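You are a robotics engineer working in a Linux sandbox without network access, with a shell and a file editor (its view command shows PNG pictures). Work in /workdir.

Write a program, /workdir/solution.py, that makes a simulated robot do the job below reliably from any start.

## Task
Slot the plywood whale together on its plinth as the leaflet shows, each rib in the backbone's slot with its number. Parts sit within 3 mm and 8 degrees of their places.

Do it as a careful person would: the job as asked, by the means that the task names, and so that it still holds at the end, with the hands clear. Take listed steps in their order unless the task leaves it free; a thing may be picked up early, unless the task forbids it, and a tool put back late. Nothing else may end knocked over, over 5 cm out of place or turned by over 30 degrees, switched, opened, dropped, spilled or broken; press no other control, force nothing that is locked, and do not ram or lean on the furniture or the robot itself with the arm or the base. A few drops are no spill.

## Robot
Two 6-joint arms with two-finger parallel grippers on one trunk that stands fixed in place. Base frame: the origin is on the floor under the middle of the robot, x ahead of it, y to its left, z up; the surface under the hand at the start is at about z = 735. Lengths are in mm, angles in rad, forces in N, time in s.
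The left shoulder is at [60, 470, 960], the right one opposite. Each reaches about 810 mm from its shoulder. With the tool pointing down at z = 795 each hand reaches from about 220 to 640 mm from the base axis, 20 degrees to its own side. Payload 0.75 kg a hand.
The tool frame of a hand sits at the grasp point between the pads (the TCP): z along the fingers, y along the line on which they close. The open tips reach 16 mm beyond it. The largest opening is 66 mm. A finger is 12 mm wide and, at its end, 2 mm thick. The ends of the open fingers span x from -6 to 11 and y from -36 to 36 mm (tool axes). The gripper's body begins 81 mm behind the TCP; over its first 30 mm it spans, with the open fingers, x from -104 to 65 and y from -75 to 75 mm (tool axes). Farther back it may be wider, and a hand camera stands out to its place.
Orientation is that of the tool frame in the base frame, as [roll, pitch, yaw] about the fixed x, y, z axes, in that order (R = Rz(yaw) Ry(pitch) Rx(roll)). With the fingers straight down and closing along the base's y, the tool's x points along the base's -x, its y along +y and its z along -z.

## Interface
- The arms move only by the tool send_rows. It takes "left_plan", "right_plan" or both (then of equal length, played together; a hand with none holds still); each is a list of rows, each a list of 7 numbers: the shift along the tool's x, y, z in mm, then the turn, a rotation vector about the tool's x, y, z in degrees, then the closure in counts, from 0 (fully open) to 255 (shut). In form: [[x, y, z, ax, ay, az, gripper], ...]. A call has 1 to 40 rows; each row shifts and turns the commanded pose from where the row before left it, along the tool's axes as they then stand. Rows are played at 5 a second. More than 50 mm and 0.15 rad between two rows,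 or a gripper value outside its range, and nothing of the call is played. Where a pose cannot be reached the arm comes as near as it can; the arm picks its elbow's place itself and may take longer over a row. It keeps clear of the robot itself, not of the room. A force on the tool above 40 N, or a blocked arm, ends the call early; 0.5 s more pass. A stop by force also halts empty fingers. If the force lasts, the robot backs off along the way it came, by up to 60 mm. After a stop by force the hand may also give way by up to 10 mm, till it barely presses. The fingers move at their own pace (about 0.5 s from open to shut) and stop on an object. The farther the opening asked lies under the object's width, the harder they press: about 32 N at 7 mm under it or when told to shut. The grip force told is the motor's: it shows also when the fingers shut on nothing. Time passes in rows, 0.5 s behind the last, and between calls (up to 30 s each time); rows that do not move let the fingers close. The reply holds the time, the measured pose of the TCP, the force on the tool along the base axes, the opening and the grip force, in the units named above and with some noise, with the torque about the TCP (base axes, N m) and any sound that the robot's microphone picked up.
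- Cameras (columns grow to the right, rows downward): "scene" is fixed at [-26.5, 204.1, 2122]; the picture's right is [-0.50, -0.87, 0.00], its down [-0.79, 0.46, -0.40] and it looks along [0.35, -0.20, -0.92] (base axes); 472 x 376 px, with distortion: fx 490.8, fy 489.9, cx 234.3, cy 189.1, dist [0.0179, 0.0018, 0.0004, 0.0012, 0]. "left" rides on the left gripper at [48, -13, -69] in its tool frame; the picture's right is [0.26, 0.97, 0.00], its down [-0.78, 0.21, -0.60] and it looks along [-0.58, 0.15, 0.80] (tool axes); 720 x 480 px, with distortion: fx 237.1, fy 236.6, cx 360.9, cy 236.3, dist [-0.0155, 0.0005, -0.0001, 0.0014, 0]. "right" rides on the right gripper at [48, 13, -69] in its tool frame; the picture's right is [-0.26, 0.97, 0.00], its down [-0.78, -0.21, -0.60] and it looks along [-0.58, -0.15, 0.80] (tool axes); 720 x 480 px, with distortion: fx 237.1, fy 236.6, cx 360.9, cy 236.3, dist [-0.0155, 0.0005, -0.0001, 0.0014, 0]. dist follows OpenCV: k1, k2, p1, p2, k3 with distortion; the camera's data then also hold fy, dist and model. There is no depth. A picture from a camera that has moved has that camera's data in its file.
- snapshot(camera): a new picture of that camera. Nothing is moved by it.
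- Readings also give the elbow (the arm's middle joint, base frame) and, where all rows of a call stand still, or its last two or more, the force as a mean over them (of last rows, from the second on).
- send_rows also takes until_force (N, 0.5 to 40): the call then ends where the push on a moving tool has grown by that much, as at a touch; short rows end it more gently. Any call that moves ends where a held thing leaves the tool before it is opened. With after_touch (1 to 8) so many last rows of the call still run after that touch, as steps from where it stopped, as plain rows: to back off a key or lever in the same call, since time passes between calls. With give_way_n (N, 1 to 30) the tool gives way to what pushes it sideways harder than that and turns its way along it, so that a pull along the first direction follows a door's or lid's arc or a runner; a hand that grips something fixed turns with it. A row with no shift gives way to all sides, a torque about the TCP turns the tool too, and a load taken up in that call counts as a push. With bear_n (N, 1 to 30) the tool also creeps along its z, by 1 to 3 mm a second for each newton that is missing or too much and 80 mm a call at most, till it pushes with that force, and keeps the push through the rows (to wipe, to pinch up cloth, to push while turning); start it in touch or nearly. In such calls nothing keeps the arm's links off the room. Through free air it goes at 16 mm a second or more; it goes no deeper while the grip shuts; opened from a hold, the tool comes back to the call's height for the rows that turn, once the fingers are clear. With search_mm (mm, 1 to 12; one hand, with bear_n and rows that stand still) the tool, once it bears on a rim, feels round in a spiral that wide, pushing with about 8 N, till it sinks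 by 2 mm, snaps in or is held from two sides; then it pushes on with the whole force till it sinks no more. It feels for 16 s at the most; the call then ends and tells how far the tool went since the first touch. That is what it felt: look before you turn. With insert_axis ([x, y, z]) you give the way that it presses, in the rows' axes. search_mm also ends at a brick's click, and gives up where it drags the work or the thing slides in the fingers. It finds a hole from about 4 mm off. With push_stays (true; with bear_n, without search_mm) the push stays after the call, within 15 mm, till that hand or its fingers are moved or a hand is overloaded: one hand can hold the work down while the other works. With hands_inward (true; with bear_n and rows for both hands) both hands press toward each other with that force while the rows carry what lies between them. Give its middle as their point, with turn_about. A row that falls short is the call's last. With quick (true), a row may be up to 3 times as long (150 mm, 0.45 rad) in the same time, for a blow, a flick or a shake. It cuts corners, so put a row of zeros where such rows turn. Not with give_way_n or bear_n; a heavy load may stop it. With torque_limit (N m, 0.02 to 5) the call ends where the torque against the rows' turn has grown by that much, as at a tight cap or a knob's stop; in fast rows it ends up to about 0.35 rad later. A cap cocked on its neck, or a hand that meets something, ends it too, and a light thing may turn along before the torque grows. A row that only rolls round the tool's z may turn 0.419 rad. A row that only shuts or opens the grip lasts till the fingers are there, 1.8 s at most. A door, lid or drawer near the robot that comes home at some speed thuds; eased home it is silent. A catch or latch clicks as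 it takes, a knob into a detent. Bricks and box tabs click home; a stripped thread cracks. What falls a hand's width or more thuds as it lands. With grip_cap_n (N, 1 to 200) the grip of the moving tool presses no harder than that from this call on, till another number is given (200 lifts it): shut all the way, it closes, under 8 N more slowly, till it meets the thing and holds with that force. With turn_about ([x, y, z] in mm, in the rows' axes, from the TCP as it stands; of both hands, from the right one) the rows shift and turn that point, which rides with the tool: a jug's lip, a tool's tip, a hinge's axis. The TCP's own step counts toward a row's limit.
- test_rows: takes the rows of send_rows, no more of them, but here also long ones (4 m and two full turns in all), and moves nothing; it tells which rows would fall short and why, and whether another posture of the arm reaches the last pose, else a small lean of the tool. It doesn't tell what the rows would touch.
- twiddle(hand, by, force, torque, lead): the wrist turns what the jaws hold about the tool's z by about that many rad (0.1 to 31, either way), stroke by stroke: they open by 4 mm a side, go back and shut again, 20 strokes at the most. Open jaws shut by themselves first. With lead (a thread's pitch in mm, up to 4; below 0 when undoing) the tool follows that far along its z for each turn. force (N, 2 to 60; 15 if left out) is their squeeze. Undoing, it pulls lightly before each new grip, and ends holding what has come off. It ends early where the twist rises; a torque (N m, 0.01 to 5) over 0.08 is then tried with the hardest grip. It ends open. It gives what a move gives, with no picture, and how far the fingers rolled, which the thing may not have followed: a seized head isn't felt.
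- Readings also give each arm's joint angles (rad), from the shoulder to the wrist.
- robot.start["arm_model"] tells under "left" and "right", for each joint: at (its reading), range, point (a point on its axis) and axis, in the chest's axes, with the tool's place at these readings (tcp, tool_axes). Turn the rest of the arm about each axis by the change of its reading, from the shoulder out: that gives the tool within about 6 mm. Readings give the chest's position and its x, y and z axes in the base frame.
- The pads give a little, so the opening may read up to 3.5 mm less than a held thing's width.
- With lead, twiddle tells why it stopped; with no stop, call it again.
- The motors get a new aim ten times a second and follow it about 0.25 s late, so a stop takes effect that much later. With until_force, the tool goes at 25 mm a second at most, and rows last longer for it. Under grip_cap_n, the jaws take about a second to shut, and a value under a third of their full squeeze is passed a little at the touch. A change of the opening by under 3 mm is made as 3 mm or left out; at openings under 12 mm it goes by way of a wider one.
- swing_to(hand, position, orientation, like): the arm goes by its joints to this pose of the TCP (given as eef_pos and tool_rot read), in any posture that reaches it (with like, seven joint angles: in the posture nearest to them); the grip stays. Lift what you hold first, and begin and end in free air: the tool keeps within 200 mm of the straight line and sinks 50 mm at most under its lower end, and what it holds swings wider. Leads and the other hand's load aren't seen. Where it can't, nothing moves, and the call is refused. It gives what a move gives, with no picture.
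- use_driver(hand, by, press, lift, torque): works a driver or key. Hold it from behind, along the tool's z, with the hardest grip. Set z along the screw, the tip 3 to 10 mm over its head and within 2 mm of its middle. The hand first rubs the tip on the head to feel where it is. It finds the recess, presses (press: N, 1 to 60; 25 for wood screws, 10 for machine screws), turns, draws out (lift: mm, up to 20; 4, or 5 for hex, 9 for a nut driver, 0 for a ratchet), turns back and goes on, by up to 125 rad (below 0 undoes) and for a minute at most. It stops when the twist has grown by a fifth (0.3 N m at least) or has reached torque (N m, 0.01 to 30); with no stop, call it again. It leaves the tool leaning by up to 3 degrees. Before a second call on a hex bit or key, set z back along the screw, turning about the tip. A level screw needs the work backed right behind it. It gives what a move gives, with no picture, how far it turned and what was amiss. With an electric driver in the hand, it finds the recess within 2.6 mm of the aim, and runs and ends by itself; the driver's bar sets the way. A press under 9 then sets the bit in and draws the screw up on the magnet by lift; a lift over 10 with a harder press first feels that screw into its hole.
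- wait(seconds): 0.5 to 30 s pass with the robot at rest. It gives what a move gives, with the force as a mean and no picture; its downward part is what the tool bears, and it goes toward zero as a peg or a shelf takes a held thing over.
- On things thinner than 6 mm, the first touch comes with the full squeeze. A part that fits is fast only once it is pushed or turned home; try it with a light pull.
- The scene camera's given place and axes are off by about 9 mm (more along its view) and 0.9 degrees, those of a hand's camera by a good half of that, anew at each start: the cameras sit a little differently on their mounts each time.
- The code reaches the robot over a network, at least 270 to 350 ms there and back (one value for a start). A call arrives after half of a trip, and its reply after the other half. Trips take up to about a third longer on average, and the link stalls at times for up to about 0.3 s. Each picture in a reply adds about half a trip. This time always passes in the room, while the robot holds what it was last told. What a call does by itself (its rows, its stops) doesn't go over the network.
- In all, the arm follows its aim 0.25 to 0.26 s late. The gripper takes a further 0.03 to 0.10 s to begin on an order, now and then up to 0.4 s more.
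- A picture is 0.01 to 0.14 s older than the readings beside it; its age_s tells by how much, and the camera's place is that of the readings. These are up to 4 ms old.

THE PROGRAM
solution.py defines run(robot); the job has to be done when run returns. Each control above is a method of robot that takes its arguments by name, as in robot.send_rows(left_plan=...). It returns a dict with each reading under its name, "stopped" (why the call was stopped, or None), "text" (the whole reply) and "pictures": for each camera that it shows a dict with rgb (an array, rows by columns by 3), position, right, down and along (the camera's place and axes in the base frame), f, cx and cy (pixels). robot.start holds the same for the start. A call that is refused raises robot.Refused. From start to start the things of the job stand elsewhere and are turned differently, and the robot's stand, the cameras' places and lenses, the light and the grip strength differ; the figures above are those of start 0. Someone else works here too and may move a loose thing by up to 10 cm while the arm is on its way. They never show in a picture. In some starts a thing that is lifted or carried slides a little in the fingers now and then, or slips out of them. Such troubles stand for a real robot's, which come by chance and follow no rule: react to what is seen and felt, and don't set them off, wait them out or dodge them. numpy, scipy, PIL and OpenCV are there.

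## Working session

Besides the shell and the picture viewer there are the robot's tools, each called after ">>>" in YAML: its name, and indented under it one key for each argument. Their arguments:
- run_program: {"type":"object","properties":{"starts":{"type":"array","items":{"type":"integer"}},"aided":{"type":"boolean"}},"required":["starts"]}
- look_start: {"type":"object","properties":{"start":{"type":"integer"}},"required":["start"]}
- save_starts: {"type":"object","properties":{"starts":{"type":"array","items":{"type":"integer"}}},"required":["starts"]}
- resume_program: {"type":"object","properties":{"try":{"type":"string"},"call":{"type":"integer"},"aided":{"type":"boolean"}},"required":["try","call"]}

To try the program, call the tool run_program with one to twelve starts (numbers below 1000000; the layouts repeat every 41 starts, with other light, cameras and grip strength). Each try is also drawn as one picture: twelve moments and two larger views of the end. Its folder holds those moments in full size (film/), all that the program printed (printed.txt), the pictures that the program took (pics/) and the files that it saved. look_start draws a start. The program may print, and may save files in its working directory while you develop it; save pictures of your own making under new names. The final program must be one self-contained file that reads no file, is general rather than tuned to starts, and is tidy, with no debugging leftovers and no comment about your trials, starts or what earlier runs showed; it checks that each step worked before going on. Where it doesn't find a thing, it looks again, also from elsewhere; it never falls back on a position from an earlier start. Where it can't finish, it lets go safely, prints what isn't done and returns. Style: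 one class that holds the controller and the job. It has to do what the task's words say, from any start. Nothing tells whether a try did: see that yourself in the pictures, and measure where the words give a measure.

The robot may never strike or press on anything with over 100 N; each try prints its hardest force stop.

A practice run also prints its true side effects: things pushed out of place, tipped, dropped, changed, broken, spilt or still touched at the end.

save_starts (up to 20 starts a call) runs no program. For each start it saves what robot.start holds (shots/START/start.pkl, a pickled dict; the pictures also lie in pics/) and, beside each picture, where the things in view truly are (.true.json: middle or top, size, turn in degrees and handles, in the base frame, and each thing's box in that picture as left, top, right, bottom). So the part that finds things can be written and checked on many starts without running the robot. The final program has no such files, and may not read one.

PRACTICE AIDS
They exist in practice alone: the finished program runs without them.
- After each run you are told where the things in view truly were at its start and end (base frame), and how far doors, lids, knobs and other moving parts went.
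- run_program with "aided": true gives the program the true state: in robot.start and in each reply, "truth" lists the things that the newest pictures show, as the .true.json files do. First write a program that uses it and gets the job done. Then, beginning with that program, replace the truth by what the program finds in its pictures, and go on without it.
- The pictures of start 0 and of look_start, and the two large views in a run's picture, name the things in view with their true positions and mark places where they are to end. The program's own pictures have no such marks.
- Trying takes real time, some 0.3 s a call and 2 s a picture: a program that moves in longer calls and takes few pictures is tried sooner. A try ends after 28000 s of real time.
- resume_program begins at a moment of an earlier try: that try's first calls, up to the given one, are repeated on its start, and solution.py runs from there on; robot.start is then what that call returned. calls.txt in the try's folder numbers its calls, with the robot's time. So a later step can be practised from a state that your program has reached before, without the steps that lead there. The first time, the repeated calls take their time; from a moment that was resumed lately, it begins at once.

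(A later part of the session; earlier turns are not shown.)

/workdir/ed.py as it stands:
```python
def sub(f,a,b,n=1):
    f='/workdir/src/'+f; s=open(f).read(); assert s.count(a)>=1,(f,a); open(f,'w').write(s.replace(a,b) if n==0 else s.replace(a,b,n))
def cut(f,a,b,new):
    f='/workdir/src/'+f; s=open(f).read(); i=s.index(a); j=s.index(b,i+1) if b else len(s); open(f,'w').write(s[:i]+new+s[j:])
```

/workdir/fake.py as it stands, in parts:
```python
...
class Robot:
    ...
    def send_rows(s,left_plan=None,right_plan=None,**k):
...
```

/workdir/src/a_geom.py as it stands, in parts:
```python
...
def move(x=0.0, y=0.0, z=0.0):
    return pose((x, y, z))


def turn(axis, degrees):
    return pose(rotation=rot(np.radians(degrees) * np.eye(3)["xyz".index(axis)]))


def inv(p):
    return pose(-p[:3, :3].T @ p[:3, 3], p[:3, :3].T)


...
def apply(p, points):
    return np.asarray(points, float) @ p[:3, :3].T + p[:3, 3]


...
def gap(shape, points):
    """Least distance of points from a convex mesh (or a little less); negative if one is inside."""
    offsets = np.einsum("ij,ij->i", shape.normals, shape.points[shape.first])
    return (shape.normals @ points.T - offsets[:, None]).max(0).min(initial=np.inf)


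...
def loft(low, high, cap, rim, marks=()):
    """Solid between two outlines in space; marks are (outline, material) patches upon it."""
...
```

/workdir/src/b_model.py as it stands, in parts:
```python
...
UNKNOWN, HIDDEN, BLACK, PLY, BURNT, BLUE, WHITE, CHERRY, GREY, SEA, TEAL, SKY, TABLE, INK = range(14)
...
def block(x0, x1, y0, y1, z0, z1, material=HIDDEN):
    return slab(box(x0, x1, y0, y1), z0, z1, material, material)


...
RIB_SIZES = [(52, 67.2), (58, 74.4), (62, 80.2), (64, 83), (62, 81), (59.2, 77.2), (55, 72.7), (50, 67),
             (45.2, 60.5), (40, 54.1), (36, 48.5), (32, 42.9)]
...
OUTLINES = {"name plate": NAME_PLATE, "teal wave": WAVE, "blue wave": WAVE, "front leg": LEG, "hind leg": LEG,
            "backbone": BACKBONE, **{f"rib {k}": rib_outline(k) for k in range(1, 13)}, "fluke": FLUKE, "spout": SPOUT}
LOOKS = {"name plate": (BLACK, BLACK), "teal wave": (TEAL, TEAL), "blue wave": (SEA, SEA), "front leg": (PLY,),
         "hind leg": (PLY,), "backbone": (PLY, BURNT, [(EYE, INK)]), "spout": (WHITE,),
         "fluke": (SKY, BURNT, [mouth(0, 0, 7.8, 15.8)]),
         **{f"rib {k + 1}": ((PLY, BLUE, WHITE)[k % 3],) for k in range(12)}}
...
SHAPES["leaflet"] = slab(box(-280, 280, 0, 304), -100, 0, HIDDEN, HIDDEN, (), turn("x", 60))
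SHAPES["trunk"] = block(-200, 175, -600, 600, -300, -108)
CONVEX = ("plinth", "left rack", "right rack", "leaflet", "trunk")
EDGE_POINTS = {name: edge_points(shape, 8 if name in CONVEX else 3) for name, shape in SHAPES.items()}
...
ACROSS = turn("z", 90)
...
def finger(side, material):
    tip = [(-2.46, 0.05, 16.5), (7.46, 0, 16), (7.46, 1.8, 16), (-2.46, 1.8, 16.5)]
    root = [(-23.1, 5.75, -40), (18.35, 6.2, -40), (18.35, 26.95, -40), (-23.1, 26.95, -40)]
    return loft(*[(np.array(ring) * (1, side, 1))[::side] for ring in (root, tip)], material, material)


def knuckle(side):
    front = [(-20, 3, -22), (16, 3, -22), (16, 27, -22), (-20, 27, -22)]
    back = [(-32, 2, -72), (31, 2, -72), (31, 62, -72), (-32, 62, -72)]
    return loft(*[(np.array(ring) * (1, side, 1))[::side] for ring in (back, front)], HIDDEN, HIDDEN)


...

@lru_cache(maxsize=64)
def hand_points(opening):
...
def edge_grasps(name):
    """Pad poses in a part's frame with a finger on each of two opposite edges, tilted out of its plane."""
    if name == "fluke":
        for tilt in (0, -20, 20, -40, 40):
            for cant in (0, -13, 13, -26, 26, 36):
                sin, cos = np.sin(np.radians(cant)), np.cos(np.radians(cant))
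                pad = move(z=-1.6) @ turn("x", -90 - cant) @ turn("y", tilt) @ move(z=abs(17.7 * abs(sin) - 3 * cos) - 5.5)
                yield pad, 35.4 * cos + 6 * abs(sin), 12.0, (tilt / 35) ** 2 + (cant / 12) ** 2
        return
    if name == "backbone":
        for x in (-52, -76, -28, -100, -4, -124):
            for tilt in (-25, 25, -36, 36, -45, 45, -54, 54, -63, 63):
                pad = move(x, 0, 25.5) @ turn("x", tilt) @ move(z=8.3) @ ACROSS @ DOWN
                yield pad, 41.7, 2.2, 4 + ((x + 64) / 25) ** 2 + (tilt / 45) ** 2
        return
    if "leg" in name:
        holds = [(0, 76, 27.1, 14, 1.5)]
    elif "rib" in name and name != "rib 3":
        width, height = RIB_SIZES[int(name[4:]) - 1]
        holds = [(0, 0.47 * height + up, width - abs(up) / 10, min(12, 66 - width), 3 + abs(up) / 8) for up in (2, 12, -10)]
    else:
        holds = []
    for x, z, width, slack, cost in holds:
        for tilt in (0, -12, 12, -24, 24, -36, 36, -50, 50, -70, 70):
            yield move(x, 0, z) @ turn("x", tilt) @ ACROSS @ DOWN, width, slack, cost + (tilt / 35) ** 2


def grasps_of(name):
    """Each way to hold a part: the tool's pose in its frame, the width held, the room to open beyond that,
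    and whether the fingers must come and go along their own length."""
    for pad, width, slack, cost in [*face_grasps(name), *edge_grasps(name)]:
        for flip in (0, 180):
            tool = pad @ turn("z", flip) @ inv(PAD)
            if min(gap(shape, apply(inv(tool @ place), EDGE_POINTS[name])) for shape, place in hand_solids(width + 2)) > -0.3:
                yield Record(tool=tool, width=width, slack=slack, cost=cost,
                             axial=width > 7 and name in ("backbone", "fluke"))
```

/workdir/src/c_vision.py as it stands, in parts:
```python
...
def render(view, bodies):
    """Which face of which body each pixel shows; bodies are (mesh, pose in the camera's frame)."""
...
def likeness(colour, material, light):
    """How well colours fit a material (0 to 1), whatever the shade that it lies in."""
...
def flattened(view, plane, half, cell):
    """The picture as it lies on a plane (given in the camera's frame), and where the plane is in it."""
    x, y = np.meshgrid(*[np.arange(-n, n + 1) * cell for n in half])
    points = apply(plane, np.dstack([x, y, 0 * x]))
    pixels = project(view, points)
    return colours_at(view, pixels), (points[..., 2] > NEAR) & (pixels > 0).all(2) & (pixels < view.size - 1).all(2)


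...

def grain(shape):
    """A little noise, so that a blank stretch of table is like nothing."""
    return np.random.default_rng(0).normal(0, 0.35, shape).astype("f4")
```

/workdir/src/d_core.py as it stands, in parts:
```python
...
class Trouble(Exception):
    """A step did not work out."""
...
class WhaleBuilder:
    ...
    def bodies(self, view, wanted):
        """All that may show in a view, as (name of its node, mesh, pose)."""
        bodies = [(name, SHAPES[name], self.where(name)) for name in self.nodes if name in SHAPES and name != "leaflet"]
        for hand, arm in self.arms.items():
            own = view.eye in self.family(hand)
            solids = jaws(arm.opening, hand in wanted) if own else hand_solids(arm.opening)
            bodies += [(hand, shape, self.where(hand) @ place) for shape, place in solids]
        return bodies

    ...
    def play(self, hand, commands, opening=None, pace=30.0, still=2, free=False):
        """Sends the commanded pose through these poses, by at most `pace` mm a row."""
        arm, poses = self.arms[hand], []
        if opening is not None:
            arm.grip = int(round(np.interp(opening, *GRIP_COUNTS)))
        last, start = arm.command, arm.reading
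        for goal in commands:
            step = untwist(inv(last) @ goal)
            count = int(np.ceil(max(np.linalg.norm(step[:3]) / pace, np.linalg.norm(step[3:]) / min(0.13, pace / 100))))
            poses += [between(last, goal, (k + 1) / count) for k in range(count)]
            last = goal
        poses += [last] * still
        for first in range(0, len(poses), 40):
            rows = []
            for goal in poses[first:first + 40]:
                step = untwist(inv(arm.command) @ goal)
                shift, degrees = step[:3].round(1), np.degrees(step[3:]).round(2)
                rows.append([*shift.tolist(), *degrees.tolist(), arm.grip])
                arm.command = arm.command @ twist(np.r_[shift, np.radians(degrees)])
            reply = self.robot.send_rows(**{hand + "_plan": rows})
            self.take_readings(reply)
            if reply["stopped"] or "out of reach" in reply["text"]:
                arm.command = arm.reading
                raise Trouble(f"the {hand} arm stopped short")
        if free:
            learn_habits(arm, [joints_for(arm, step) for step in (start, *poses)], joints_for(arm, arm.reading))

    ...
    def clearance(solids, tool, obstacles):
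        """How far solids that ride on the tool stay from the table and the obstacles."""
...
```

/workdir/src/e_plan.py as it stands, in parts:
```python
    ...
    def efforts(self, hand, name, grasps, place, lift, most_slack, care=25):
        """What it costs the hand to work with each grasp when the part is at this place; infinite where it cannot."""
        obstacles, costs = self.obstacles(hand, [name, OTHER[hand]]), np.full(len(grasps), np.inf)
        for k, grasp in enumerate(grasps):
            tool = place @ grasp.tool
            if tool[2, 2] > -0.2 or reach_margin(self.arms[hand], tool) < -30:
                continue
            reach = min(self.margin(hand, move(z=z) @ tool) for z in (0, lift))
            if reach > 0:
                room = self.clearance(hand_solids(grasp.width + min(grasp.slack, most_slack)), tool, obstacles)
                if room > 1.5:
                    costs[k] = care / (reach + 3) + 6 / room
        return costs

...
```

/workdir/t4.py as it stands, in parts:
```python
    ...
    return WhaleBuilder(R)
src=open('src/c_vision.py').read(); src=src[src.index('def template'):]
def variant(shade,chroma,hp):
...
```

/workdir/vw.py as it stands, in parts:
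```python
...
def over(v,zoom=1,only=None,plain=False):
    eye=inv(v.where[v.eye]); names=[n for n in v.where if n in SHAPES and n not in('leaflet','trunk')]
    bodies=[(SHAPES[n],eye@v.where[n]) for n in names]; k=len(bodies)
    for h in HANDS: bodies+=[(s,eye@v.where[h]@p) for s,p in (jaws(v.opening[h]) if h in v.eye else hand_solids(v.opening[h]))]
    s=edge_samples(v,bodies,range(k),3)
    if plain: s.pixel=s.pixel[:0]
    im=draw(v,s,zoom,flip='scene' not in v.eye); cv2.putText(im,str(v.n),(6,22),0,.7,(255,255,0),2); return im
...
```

View /workdir/v/w.png

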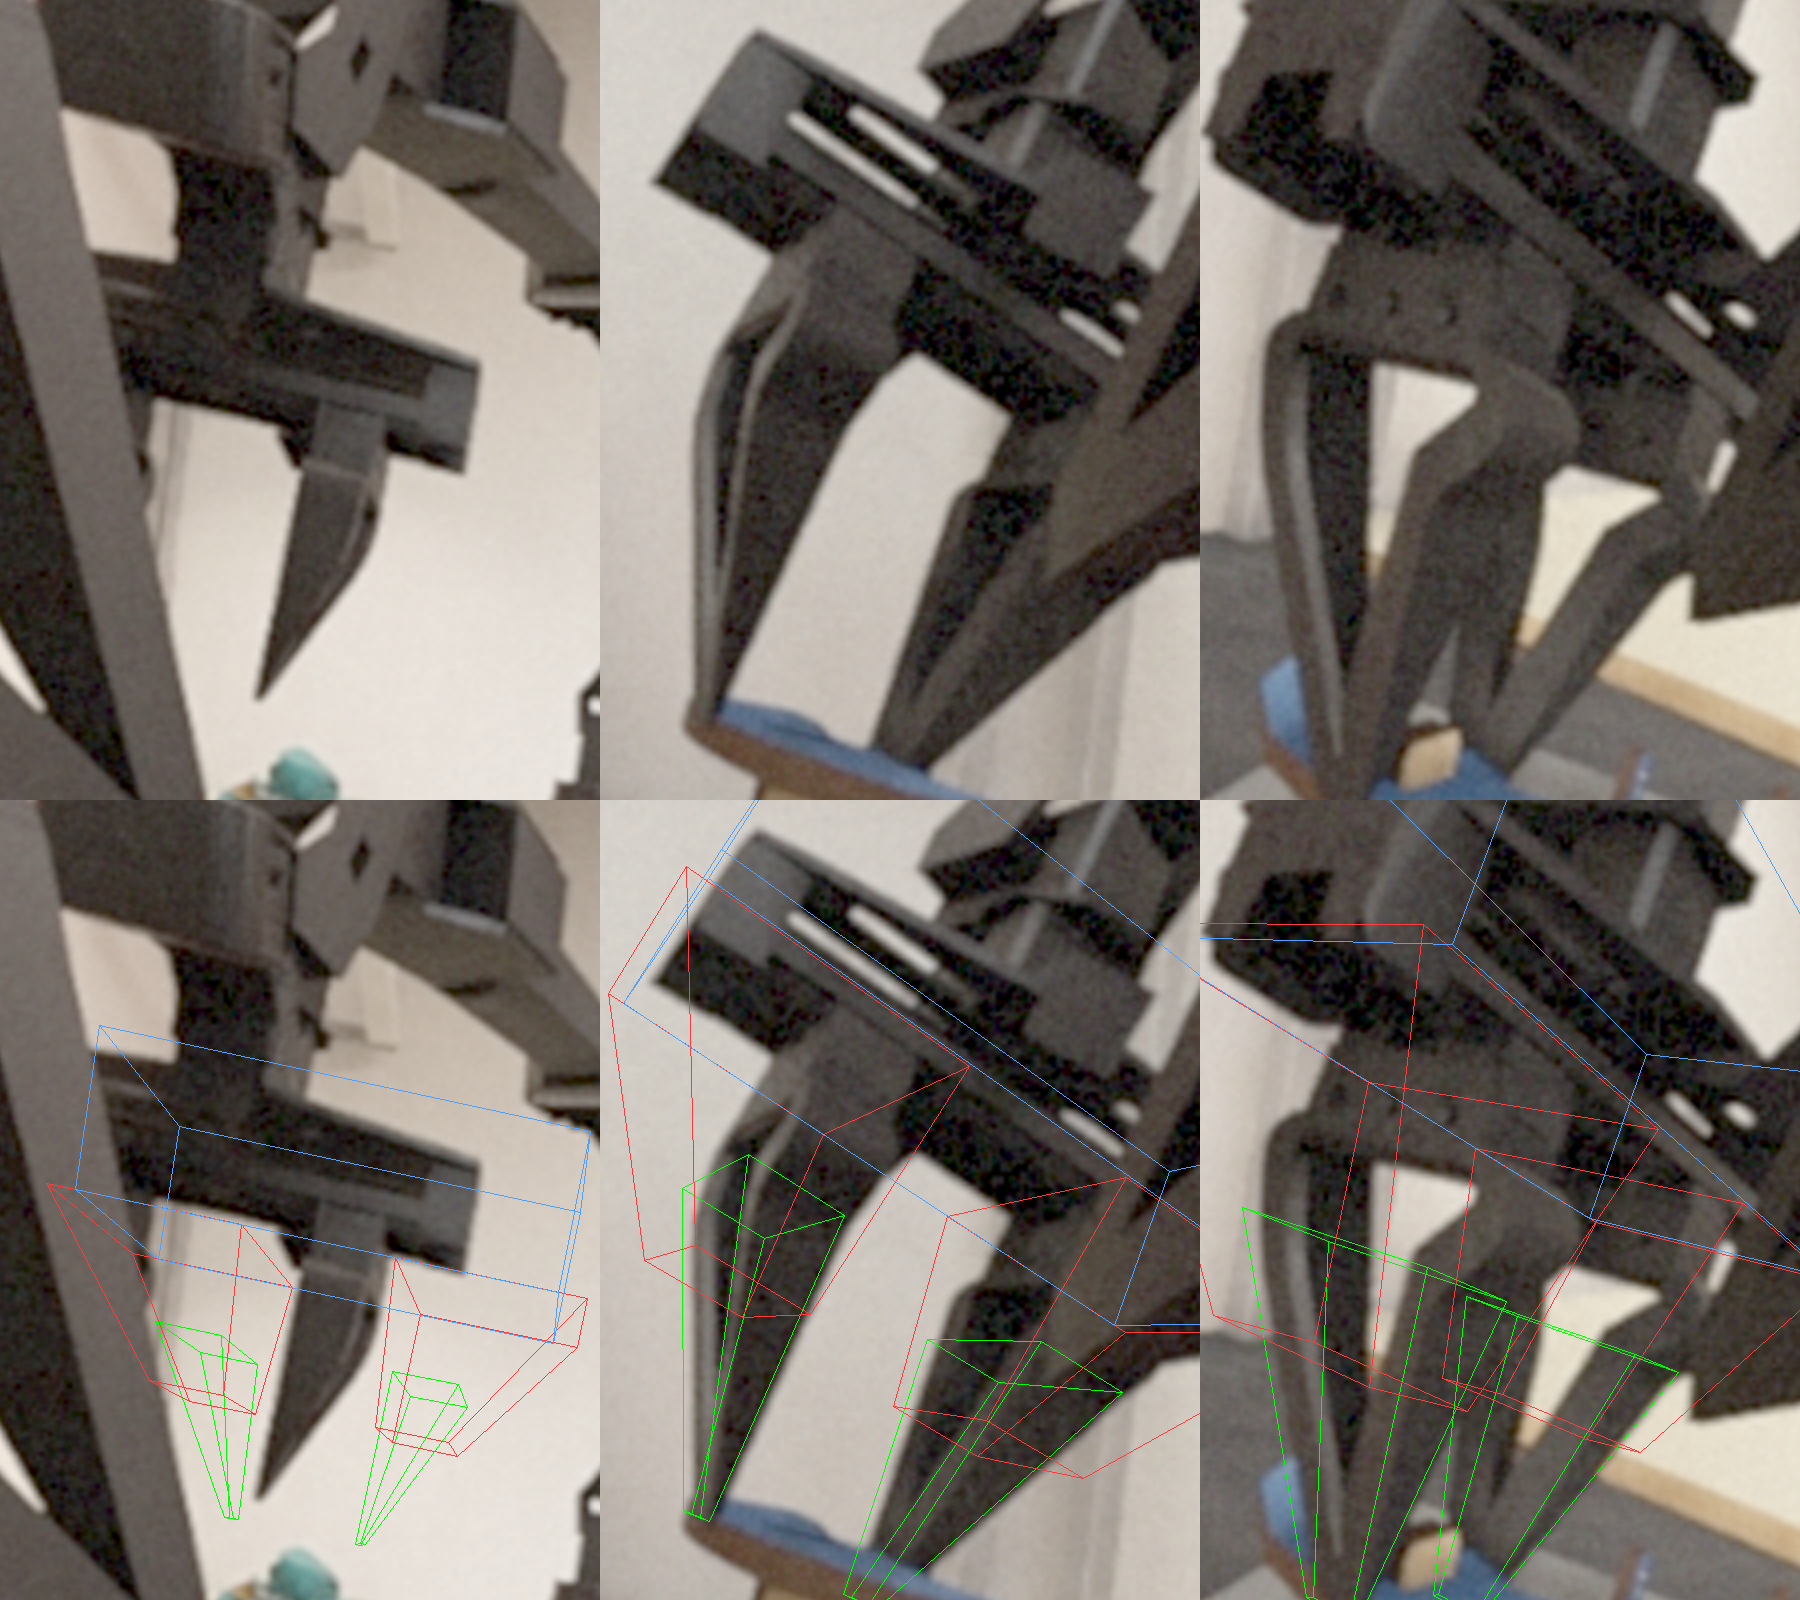

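```bash
cd /workdir && export OMP_NUM_THREADS=1 && cp -r src old/src_027 && python - <<'E'
from ed import *
f='b_model.py'
sub(f,'block(-200, 175, -600, 600, -300, -108)','block(-200, 178, -600, 600, -300, -130)')
cut(f,'def knuckle(side):','@lru_cache','''def knuckle(side, reach):
    front = [(-20, 3, -26), (16, 3, -26), (16, 24, -26), (-20, 24, -26)]
    back = [(-30, 2, -78), (28, 2, -78), (28, reach, -78), (-30, reach, -78)]
    return loft(*[(np.array(ring) * (1, side, 1))[::side] for ring in (back, front)], HIDDEN, HIDDEN)


# A finger as it is, as it masks the hand camera's view, and as it shows there.
JAWS = {(side, kind): (finger(side, material), knuckle(side, reach)) for side in (1, -1)
        for kind, material, reach in (("solid", HIDDEN, 32), ("mask", HIDDEN, 68), ("shown", BLACK, 68))}
PALM = [block(-32, 32, -75, 75, -120, -78), block(-106, -30, -28, 28, -158, -88),
        block(30, 66, -26, 26, -100, -58), block(-36, 36, -36, 36, -235, -120)]
PAD = move(2.5, 0, 8)


def jaws(opening, kind):
    return [(shape, move(y=side * opening / 2)) for side in (1, -1) for shape in JAWS[side, kind]]


def hand_solids(opening, kind="solid"):
    return jaws(opening, kind) + [(shape, np.eye(4)) for shape in PALM]


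''')
sub(f,'[(-20, 3, -26), (16, 3, -26), (16, 24, -26), (-20, 24, -26)]','[(-20, 3, -22), (16, 3, -22), (16, 13 + reach / 4.5, -22), (-20, 13 + reach / 4.5, -22)]')
sub(f,'(0, -13, 13, -26, 26, 36)','(0, -6, 6, -12, 12)')
sub(f,'(tilt / 35) ** 2 + (cant / 12) ** 2','(tilt / 35) ** 2 + (cant / 8) ** 2')
sub(f,'''holds = [(0, 0.47 * height + up, width - abs(up) / 10, min(12, 66 - width), 3 + abs(up) / 8) for up in (2, 12, -10)]''',
 '''holds = [(0, 0.47 * height + up, width, min(12, 66 - width), 3 + abs(up - 1) / 3) for up in (1, 4, -6)]''')
cut(f,'def grasps_of(name):',None,'''def narrows(name):
    """Where a part that lies flat is taken across: a point, the direction in degrees, and the width there."""
    if "rib" in name:
        width, height = RIB_SIZES[int(name[4:]) - 1]
        return [(0, 47 if name == "rib 3" else 0.47 * height, 0, width)]
    return {"plate": [(x, 17, 90, 34) for x in (0, -22, 22)],
            "wave": [(0, 18, 90, 36), (-23.3, 13, 90, 26), (23.3, 13, 90, 26)],
            "leg": [(0, 45, 0, 29.6), (0, 76, 0, 27.2)],
            "backbone": [(x, 17, 90, 34) for x in (-64, -40, -16, -112)],
            "fluke": [(0, -1.6, 90, 35.4)],
            "spout": [(0, 16, 0, 23), (0, 31, 0, 19.5)]}[name.split()[-1]]


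def flat_grasps(name):
    """Pad poses in a part's frame with the fingertips beside two edges, down at the face that it lies on."""
    for (x, z, across, width), face, tilt in product(narrows(name), (-90, 90), (0, -20, 20, -35, 35)):
        back = 8.3 + (5 * abs(np.sin(np.radians(tilt))) - 2.7) / np.cos(np.radians(tilt))
        pad = move(x, 0, z) @ turn("y", across) @ turn("x", face) @ ACROSS @ turn("y", tilt) @ move(z=-back)
        yield pad, width, min(14, 66 - width), 12 + (tilt / 20) ** 2


def grasps_of(name):
    """Each way to hold a part: the tool's pose in its frame, the width held, the room to open beyond that,
    and whether the fingers must come and go along their own length."""
    for kind in (face_grasps, edge_grasps, flat_grasps):
        axial = kind is flat_grasps or kind is edge_grasps and name in ("backbone", "fluke")
        for (pad, width, slack, cost), flip in product(kind(name), (0, 180)):
            tool = pad @ turn("z", flip) @ inv(PAD)
            if min(gap(shape, apply(inv(tool @ place), EDGE_POINTS[name])) for shape, place in hand_solids(width + 2)) > -0.3:
                yield Record(tool=tool, width=width, slack=slack, cost=cost, axial=axial)
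''')

f='c_vision.py'
cut(f,'def grain(shape):',None,'''def grain(shape):
    """A little noise, so that a blank stretch of table is like nothing."""
    return np.random.default_rng(0).normal(0, 0.35, shape).astype("f4")


def lying_place(view, eye, bodies, name, middle):
    """Where a part most likely lies flat about `middle`, by its colour where none of the bodies has that colour."""
    material, cell, half = LOOKS[name][0], 2.0, (100, 100) if name != "backbone" else (200, 200)
    plane, drawn = middle @ move(z=6), render(view, [(shape, inv(eye) @ place) for shape, place in bodies])
    taken = cv2.dilate((drawn.materials[drawn.face_at] == material).astype("f4"), np.ones((5, 5)))
    picture, inside = flattened(view, inv(eye) @ plane, half, cell)
    taken = flattened(Record(**{**vars(view), "rgb": taken}), inv(eye) @ plane, half, cell)[0]
    like = (likeness(picture, np.full(inside.shape, material), 1.0) * inside * (1 - taken)).astype("f4")
    outline = np.insert(OUTLINES[name], 1, 0, axis=1)
    centre = move(*-(outline.min(0) + outline.max(0)) / 2)
    size = int(np.linalg.norm(apply(centre, outline), axis=1).max() / cell) + 6
    best = (-np.inf, None)
    for angle, face in product(np.arange(0, 360, 500 / size ** 1.2), (90, -90) if name == "backbone" else (90,)):
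        lying, mask = turn("z", angle) @ turn("x", face) @ centre, np.zeros((2 * size + 1, 2 * size + 1), "u1")
        cv2.fillPoly(mask, [np.round(apply(lying, outline)[:, :2] / cell + size).astype(np.int32)], 1)
        ring = cv2.dilate(mask, np.ones((7, 7), "u1")) - mask
        _, score, _, at = cv2.minMaxLoc(cv2.filter2D(like, -1, (mask / mask.sum() - ring / ring.sum()).astype("f4"),
                                                     borderType=cv2.BORDER_CONSTANT))
        if score > best[0]:
            best = (score, middle @ move(*(np.array(at) - half) * cell, 3) @ lying)
    return best
''')

f='d_core.py'
sub(f,'''            solids = jaws(arm.opening, hand in wanted) if own else hand_solids(arm.opening)''',
'''            solids = jaws(arm.opening, "shown" if hand in wanted else "mask") if own else hand_solids(arm.opening, "mask")''')
sub(f,'''            rows = []
            for goal''','''            rows, before = [], arm.command
            for goal''')
sub(f,'''            reply = self.robot.send_rows(**{hand + "_plan": rows})
''','''            try:
                reply = self.robot.send_rows(**{hand + "_plan": rows})
            except self.robot.Refused as refusal:
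                arm.command = before
                raise Trouble(f"a move of the {hand} arm was refused: {refusal}") from refusal
''')
sub(f,'''            if reply["stopped"] or "out of reach" in reply["text"]:
                arm.command = arm.reading
                raise Trouble(f"the {hand} arm stopped short")''','''            if reply["stopped"] or "out of reach" in reply["text"]:
                arm.command = arm.reading
                raise Trouble(f"the {hand} arm stopped short: {reply['stopped'] or 'out of reach'}")''')
f='e_plan.py'
sub(f,'jaws(0)','jaws(0, "solid")')
sub(f,'''room = self.clearance(hand_solids(grasp.width + min(grasp.slack, most_slack)), tool, obstacles)''',
 '''room = self.clearance(hand_solids(grasp.width + min(grasp.slack, most_slack)),
                                      tool @ move(z=-2.5 * grasp.axial), obstacles)''')
E
sed -i 's/jaws(v.opening\[h\])/jaws(v.opening[h],"mask")/' vw.py; cat dev.py | head -40; cat pl.py
```

```text
import sys
from lib import *
exec(''.join(open(f).read() for f in sorted(glob.glob('/workdir/src/[a-w]_*.py'))))
np.set_printoptions(precision=2,suppress=True,linewidth=170)
_o=open('/workdir/old/dev1.py').read(); exec(_o[_o.index('def V('):_o.index('def calib_mount')].replace("getattr(s,'support',np.ones(len(P)))","getattr(s,'support',getattr(s,'hit',np.ones(len(P))))")); exec(_o[_o.index('def shape_ba'):])
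def rundir(run): return glob.glob(f'/workdir/runs/{run:03d}_*' if isinstance(run,int) else f'/workdir/runs/{run}')[0]
def LV(run,n):
    v=Record(**pickle.load(open(f'{rundir(run)}/view_{n:03d}.pkl','rb'))); v.rgb=cv2.imdecode(v.rgb,1).astype('f4'); v.cam=v.where[v.eye]; return v
def show(v,gamma=.8,flip=True):
    im=(255*(v.rgb/255)**gamma).astype('u1'); im=np.ascontiguousarray(im[::-1,::-1] if flip and 'scene' not in v.eye else im); cv2.putText(im,str(v.n),(6,22),0,.7,(0,255,0),2); return im
def deg(p): t = untwist(p); return np.r_[t[:3], np.degrees(t[3:])]
def fitpart(v,name,place,shape=None,sig=spread(6,3),extra=(),reaches=(30,12,6,3,3)):
    """6-dof fit of one mesh; place: model->camera"""
    shape=shape or SHAPES[name]; c=move(*shape.points.mean(0)); gain=adjoint(c)*sig; state=np.zeros(6)
    for r in reaches:
        s=refine(v,[(shape,place)]+list(extra),[0],{0:gain},state,r); place=place@twist(gain@(s.state-state)); state=s.state
    return place,s
from dev import *
import time
W=pickle.load(open('worlds.pkl','rb'))
class R: pass
def world(s):
    r=R(); r.start=start(s); b=WhaleBuilder(r)
    for n,p in W[s].items():
        if n=='leaflet': p=W[s]['rest']@move(0,28)
        b.add_node(n,None,level(p,735),np.zeros(6))
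    for part,(store,spot,_) in STORES.items(): b.add_node(part,store,spot,np.zeros(6))
    return b
def gname(g):
    p=g.tool@PAD; z=p[:3,2]
    return ('F%d'%round(np.degrees(np.arctan2(-z[0],-z[2]))) if g.width==6 else 'E%d'%round(np.degrees(np.arctan2(z[1],-z[2]))))+'@%d,%d'%(p[0,3],p[2,3])
if __name__=='__main__':
    if len(sys.argv)<2: print({n:len(g) for n,g in b.grasps.items()})
    for s in map(int,sys.argv[1:]):
        b=world(s); t=time.time(); out=[]; st=[]
        for name in SEATS:
            try:
                chain,turned=b.plan(name); h,g,_=chain[-1]
                r0=b.margin(chain[0][0],b.where(name)@chain[0][1].tool); r1=b.margin(h,b.seat(name)@turned@g.tool)
                if min(r0,r1)<14 or len(chain)>1 or g.width>7 and name!='fluke': out.append(f"{name.replace(' ','')}[{r0:.0f},{r1:.0f}] "+'>'.join(h[0]+gname(g).split('@')[0] for h,g,_ in chain))
                if name in STEADY:
                    if STEADY[name][0]==h: st.append('x')
                    else:
                        b.nodes[name].parent=h; b.nodes[name].place=inv(g.tool); b.steadying_pose(name,turned); st.append('%d'%b.steady_merit)
            except Trouble as e: out.append('!!!'+name); turned=np.eye(4)
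            b.nodes[name].parent=SEATS[name][0]; b.nodes[name].place=SEATS[name][1]@turned
        print(s,b.where('plinth')[:2,3].round(),round(time.time()-t),'steady',' '.join(st),'::',' | '.join(out),flush=True)
```

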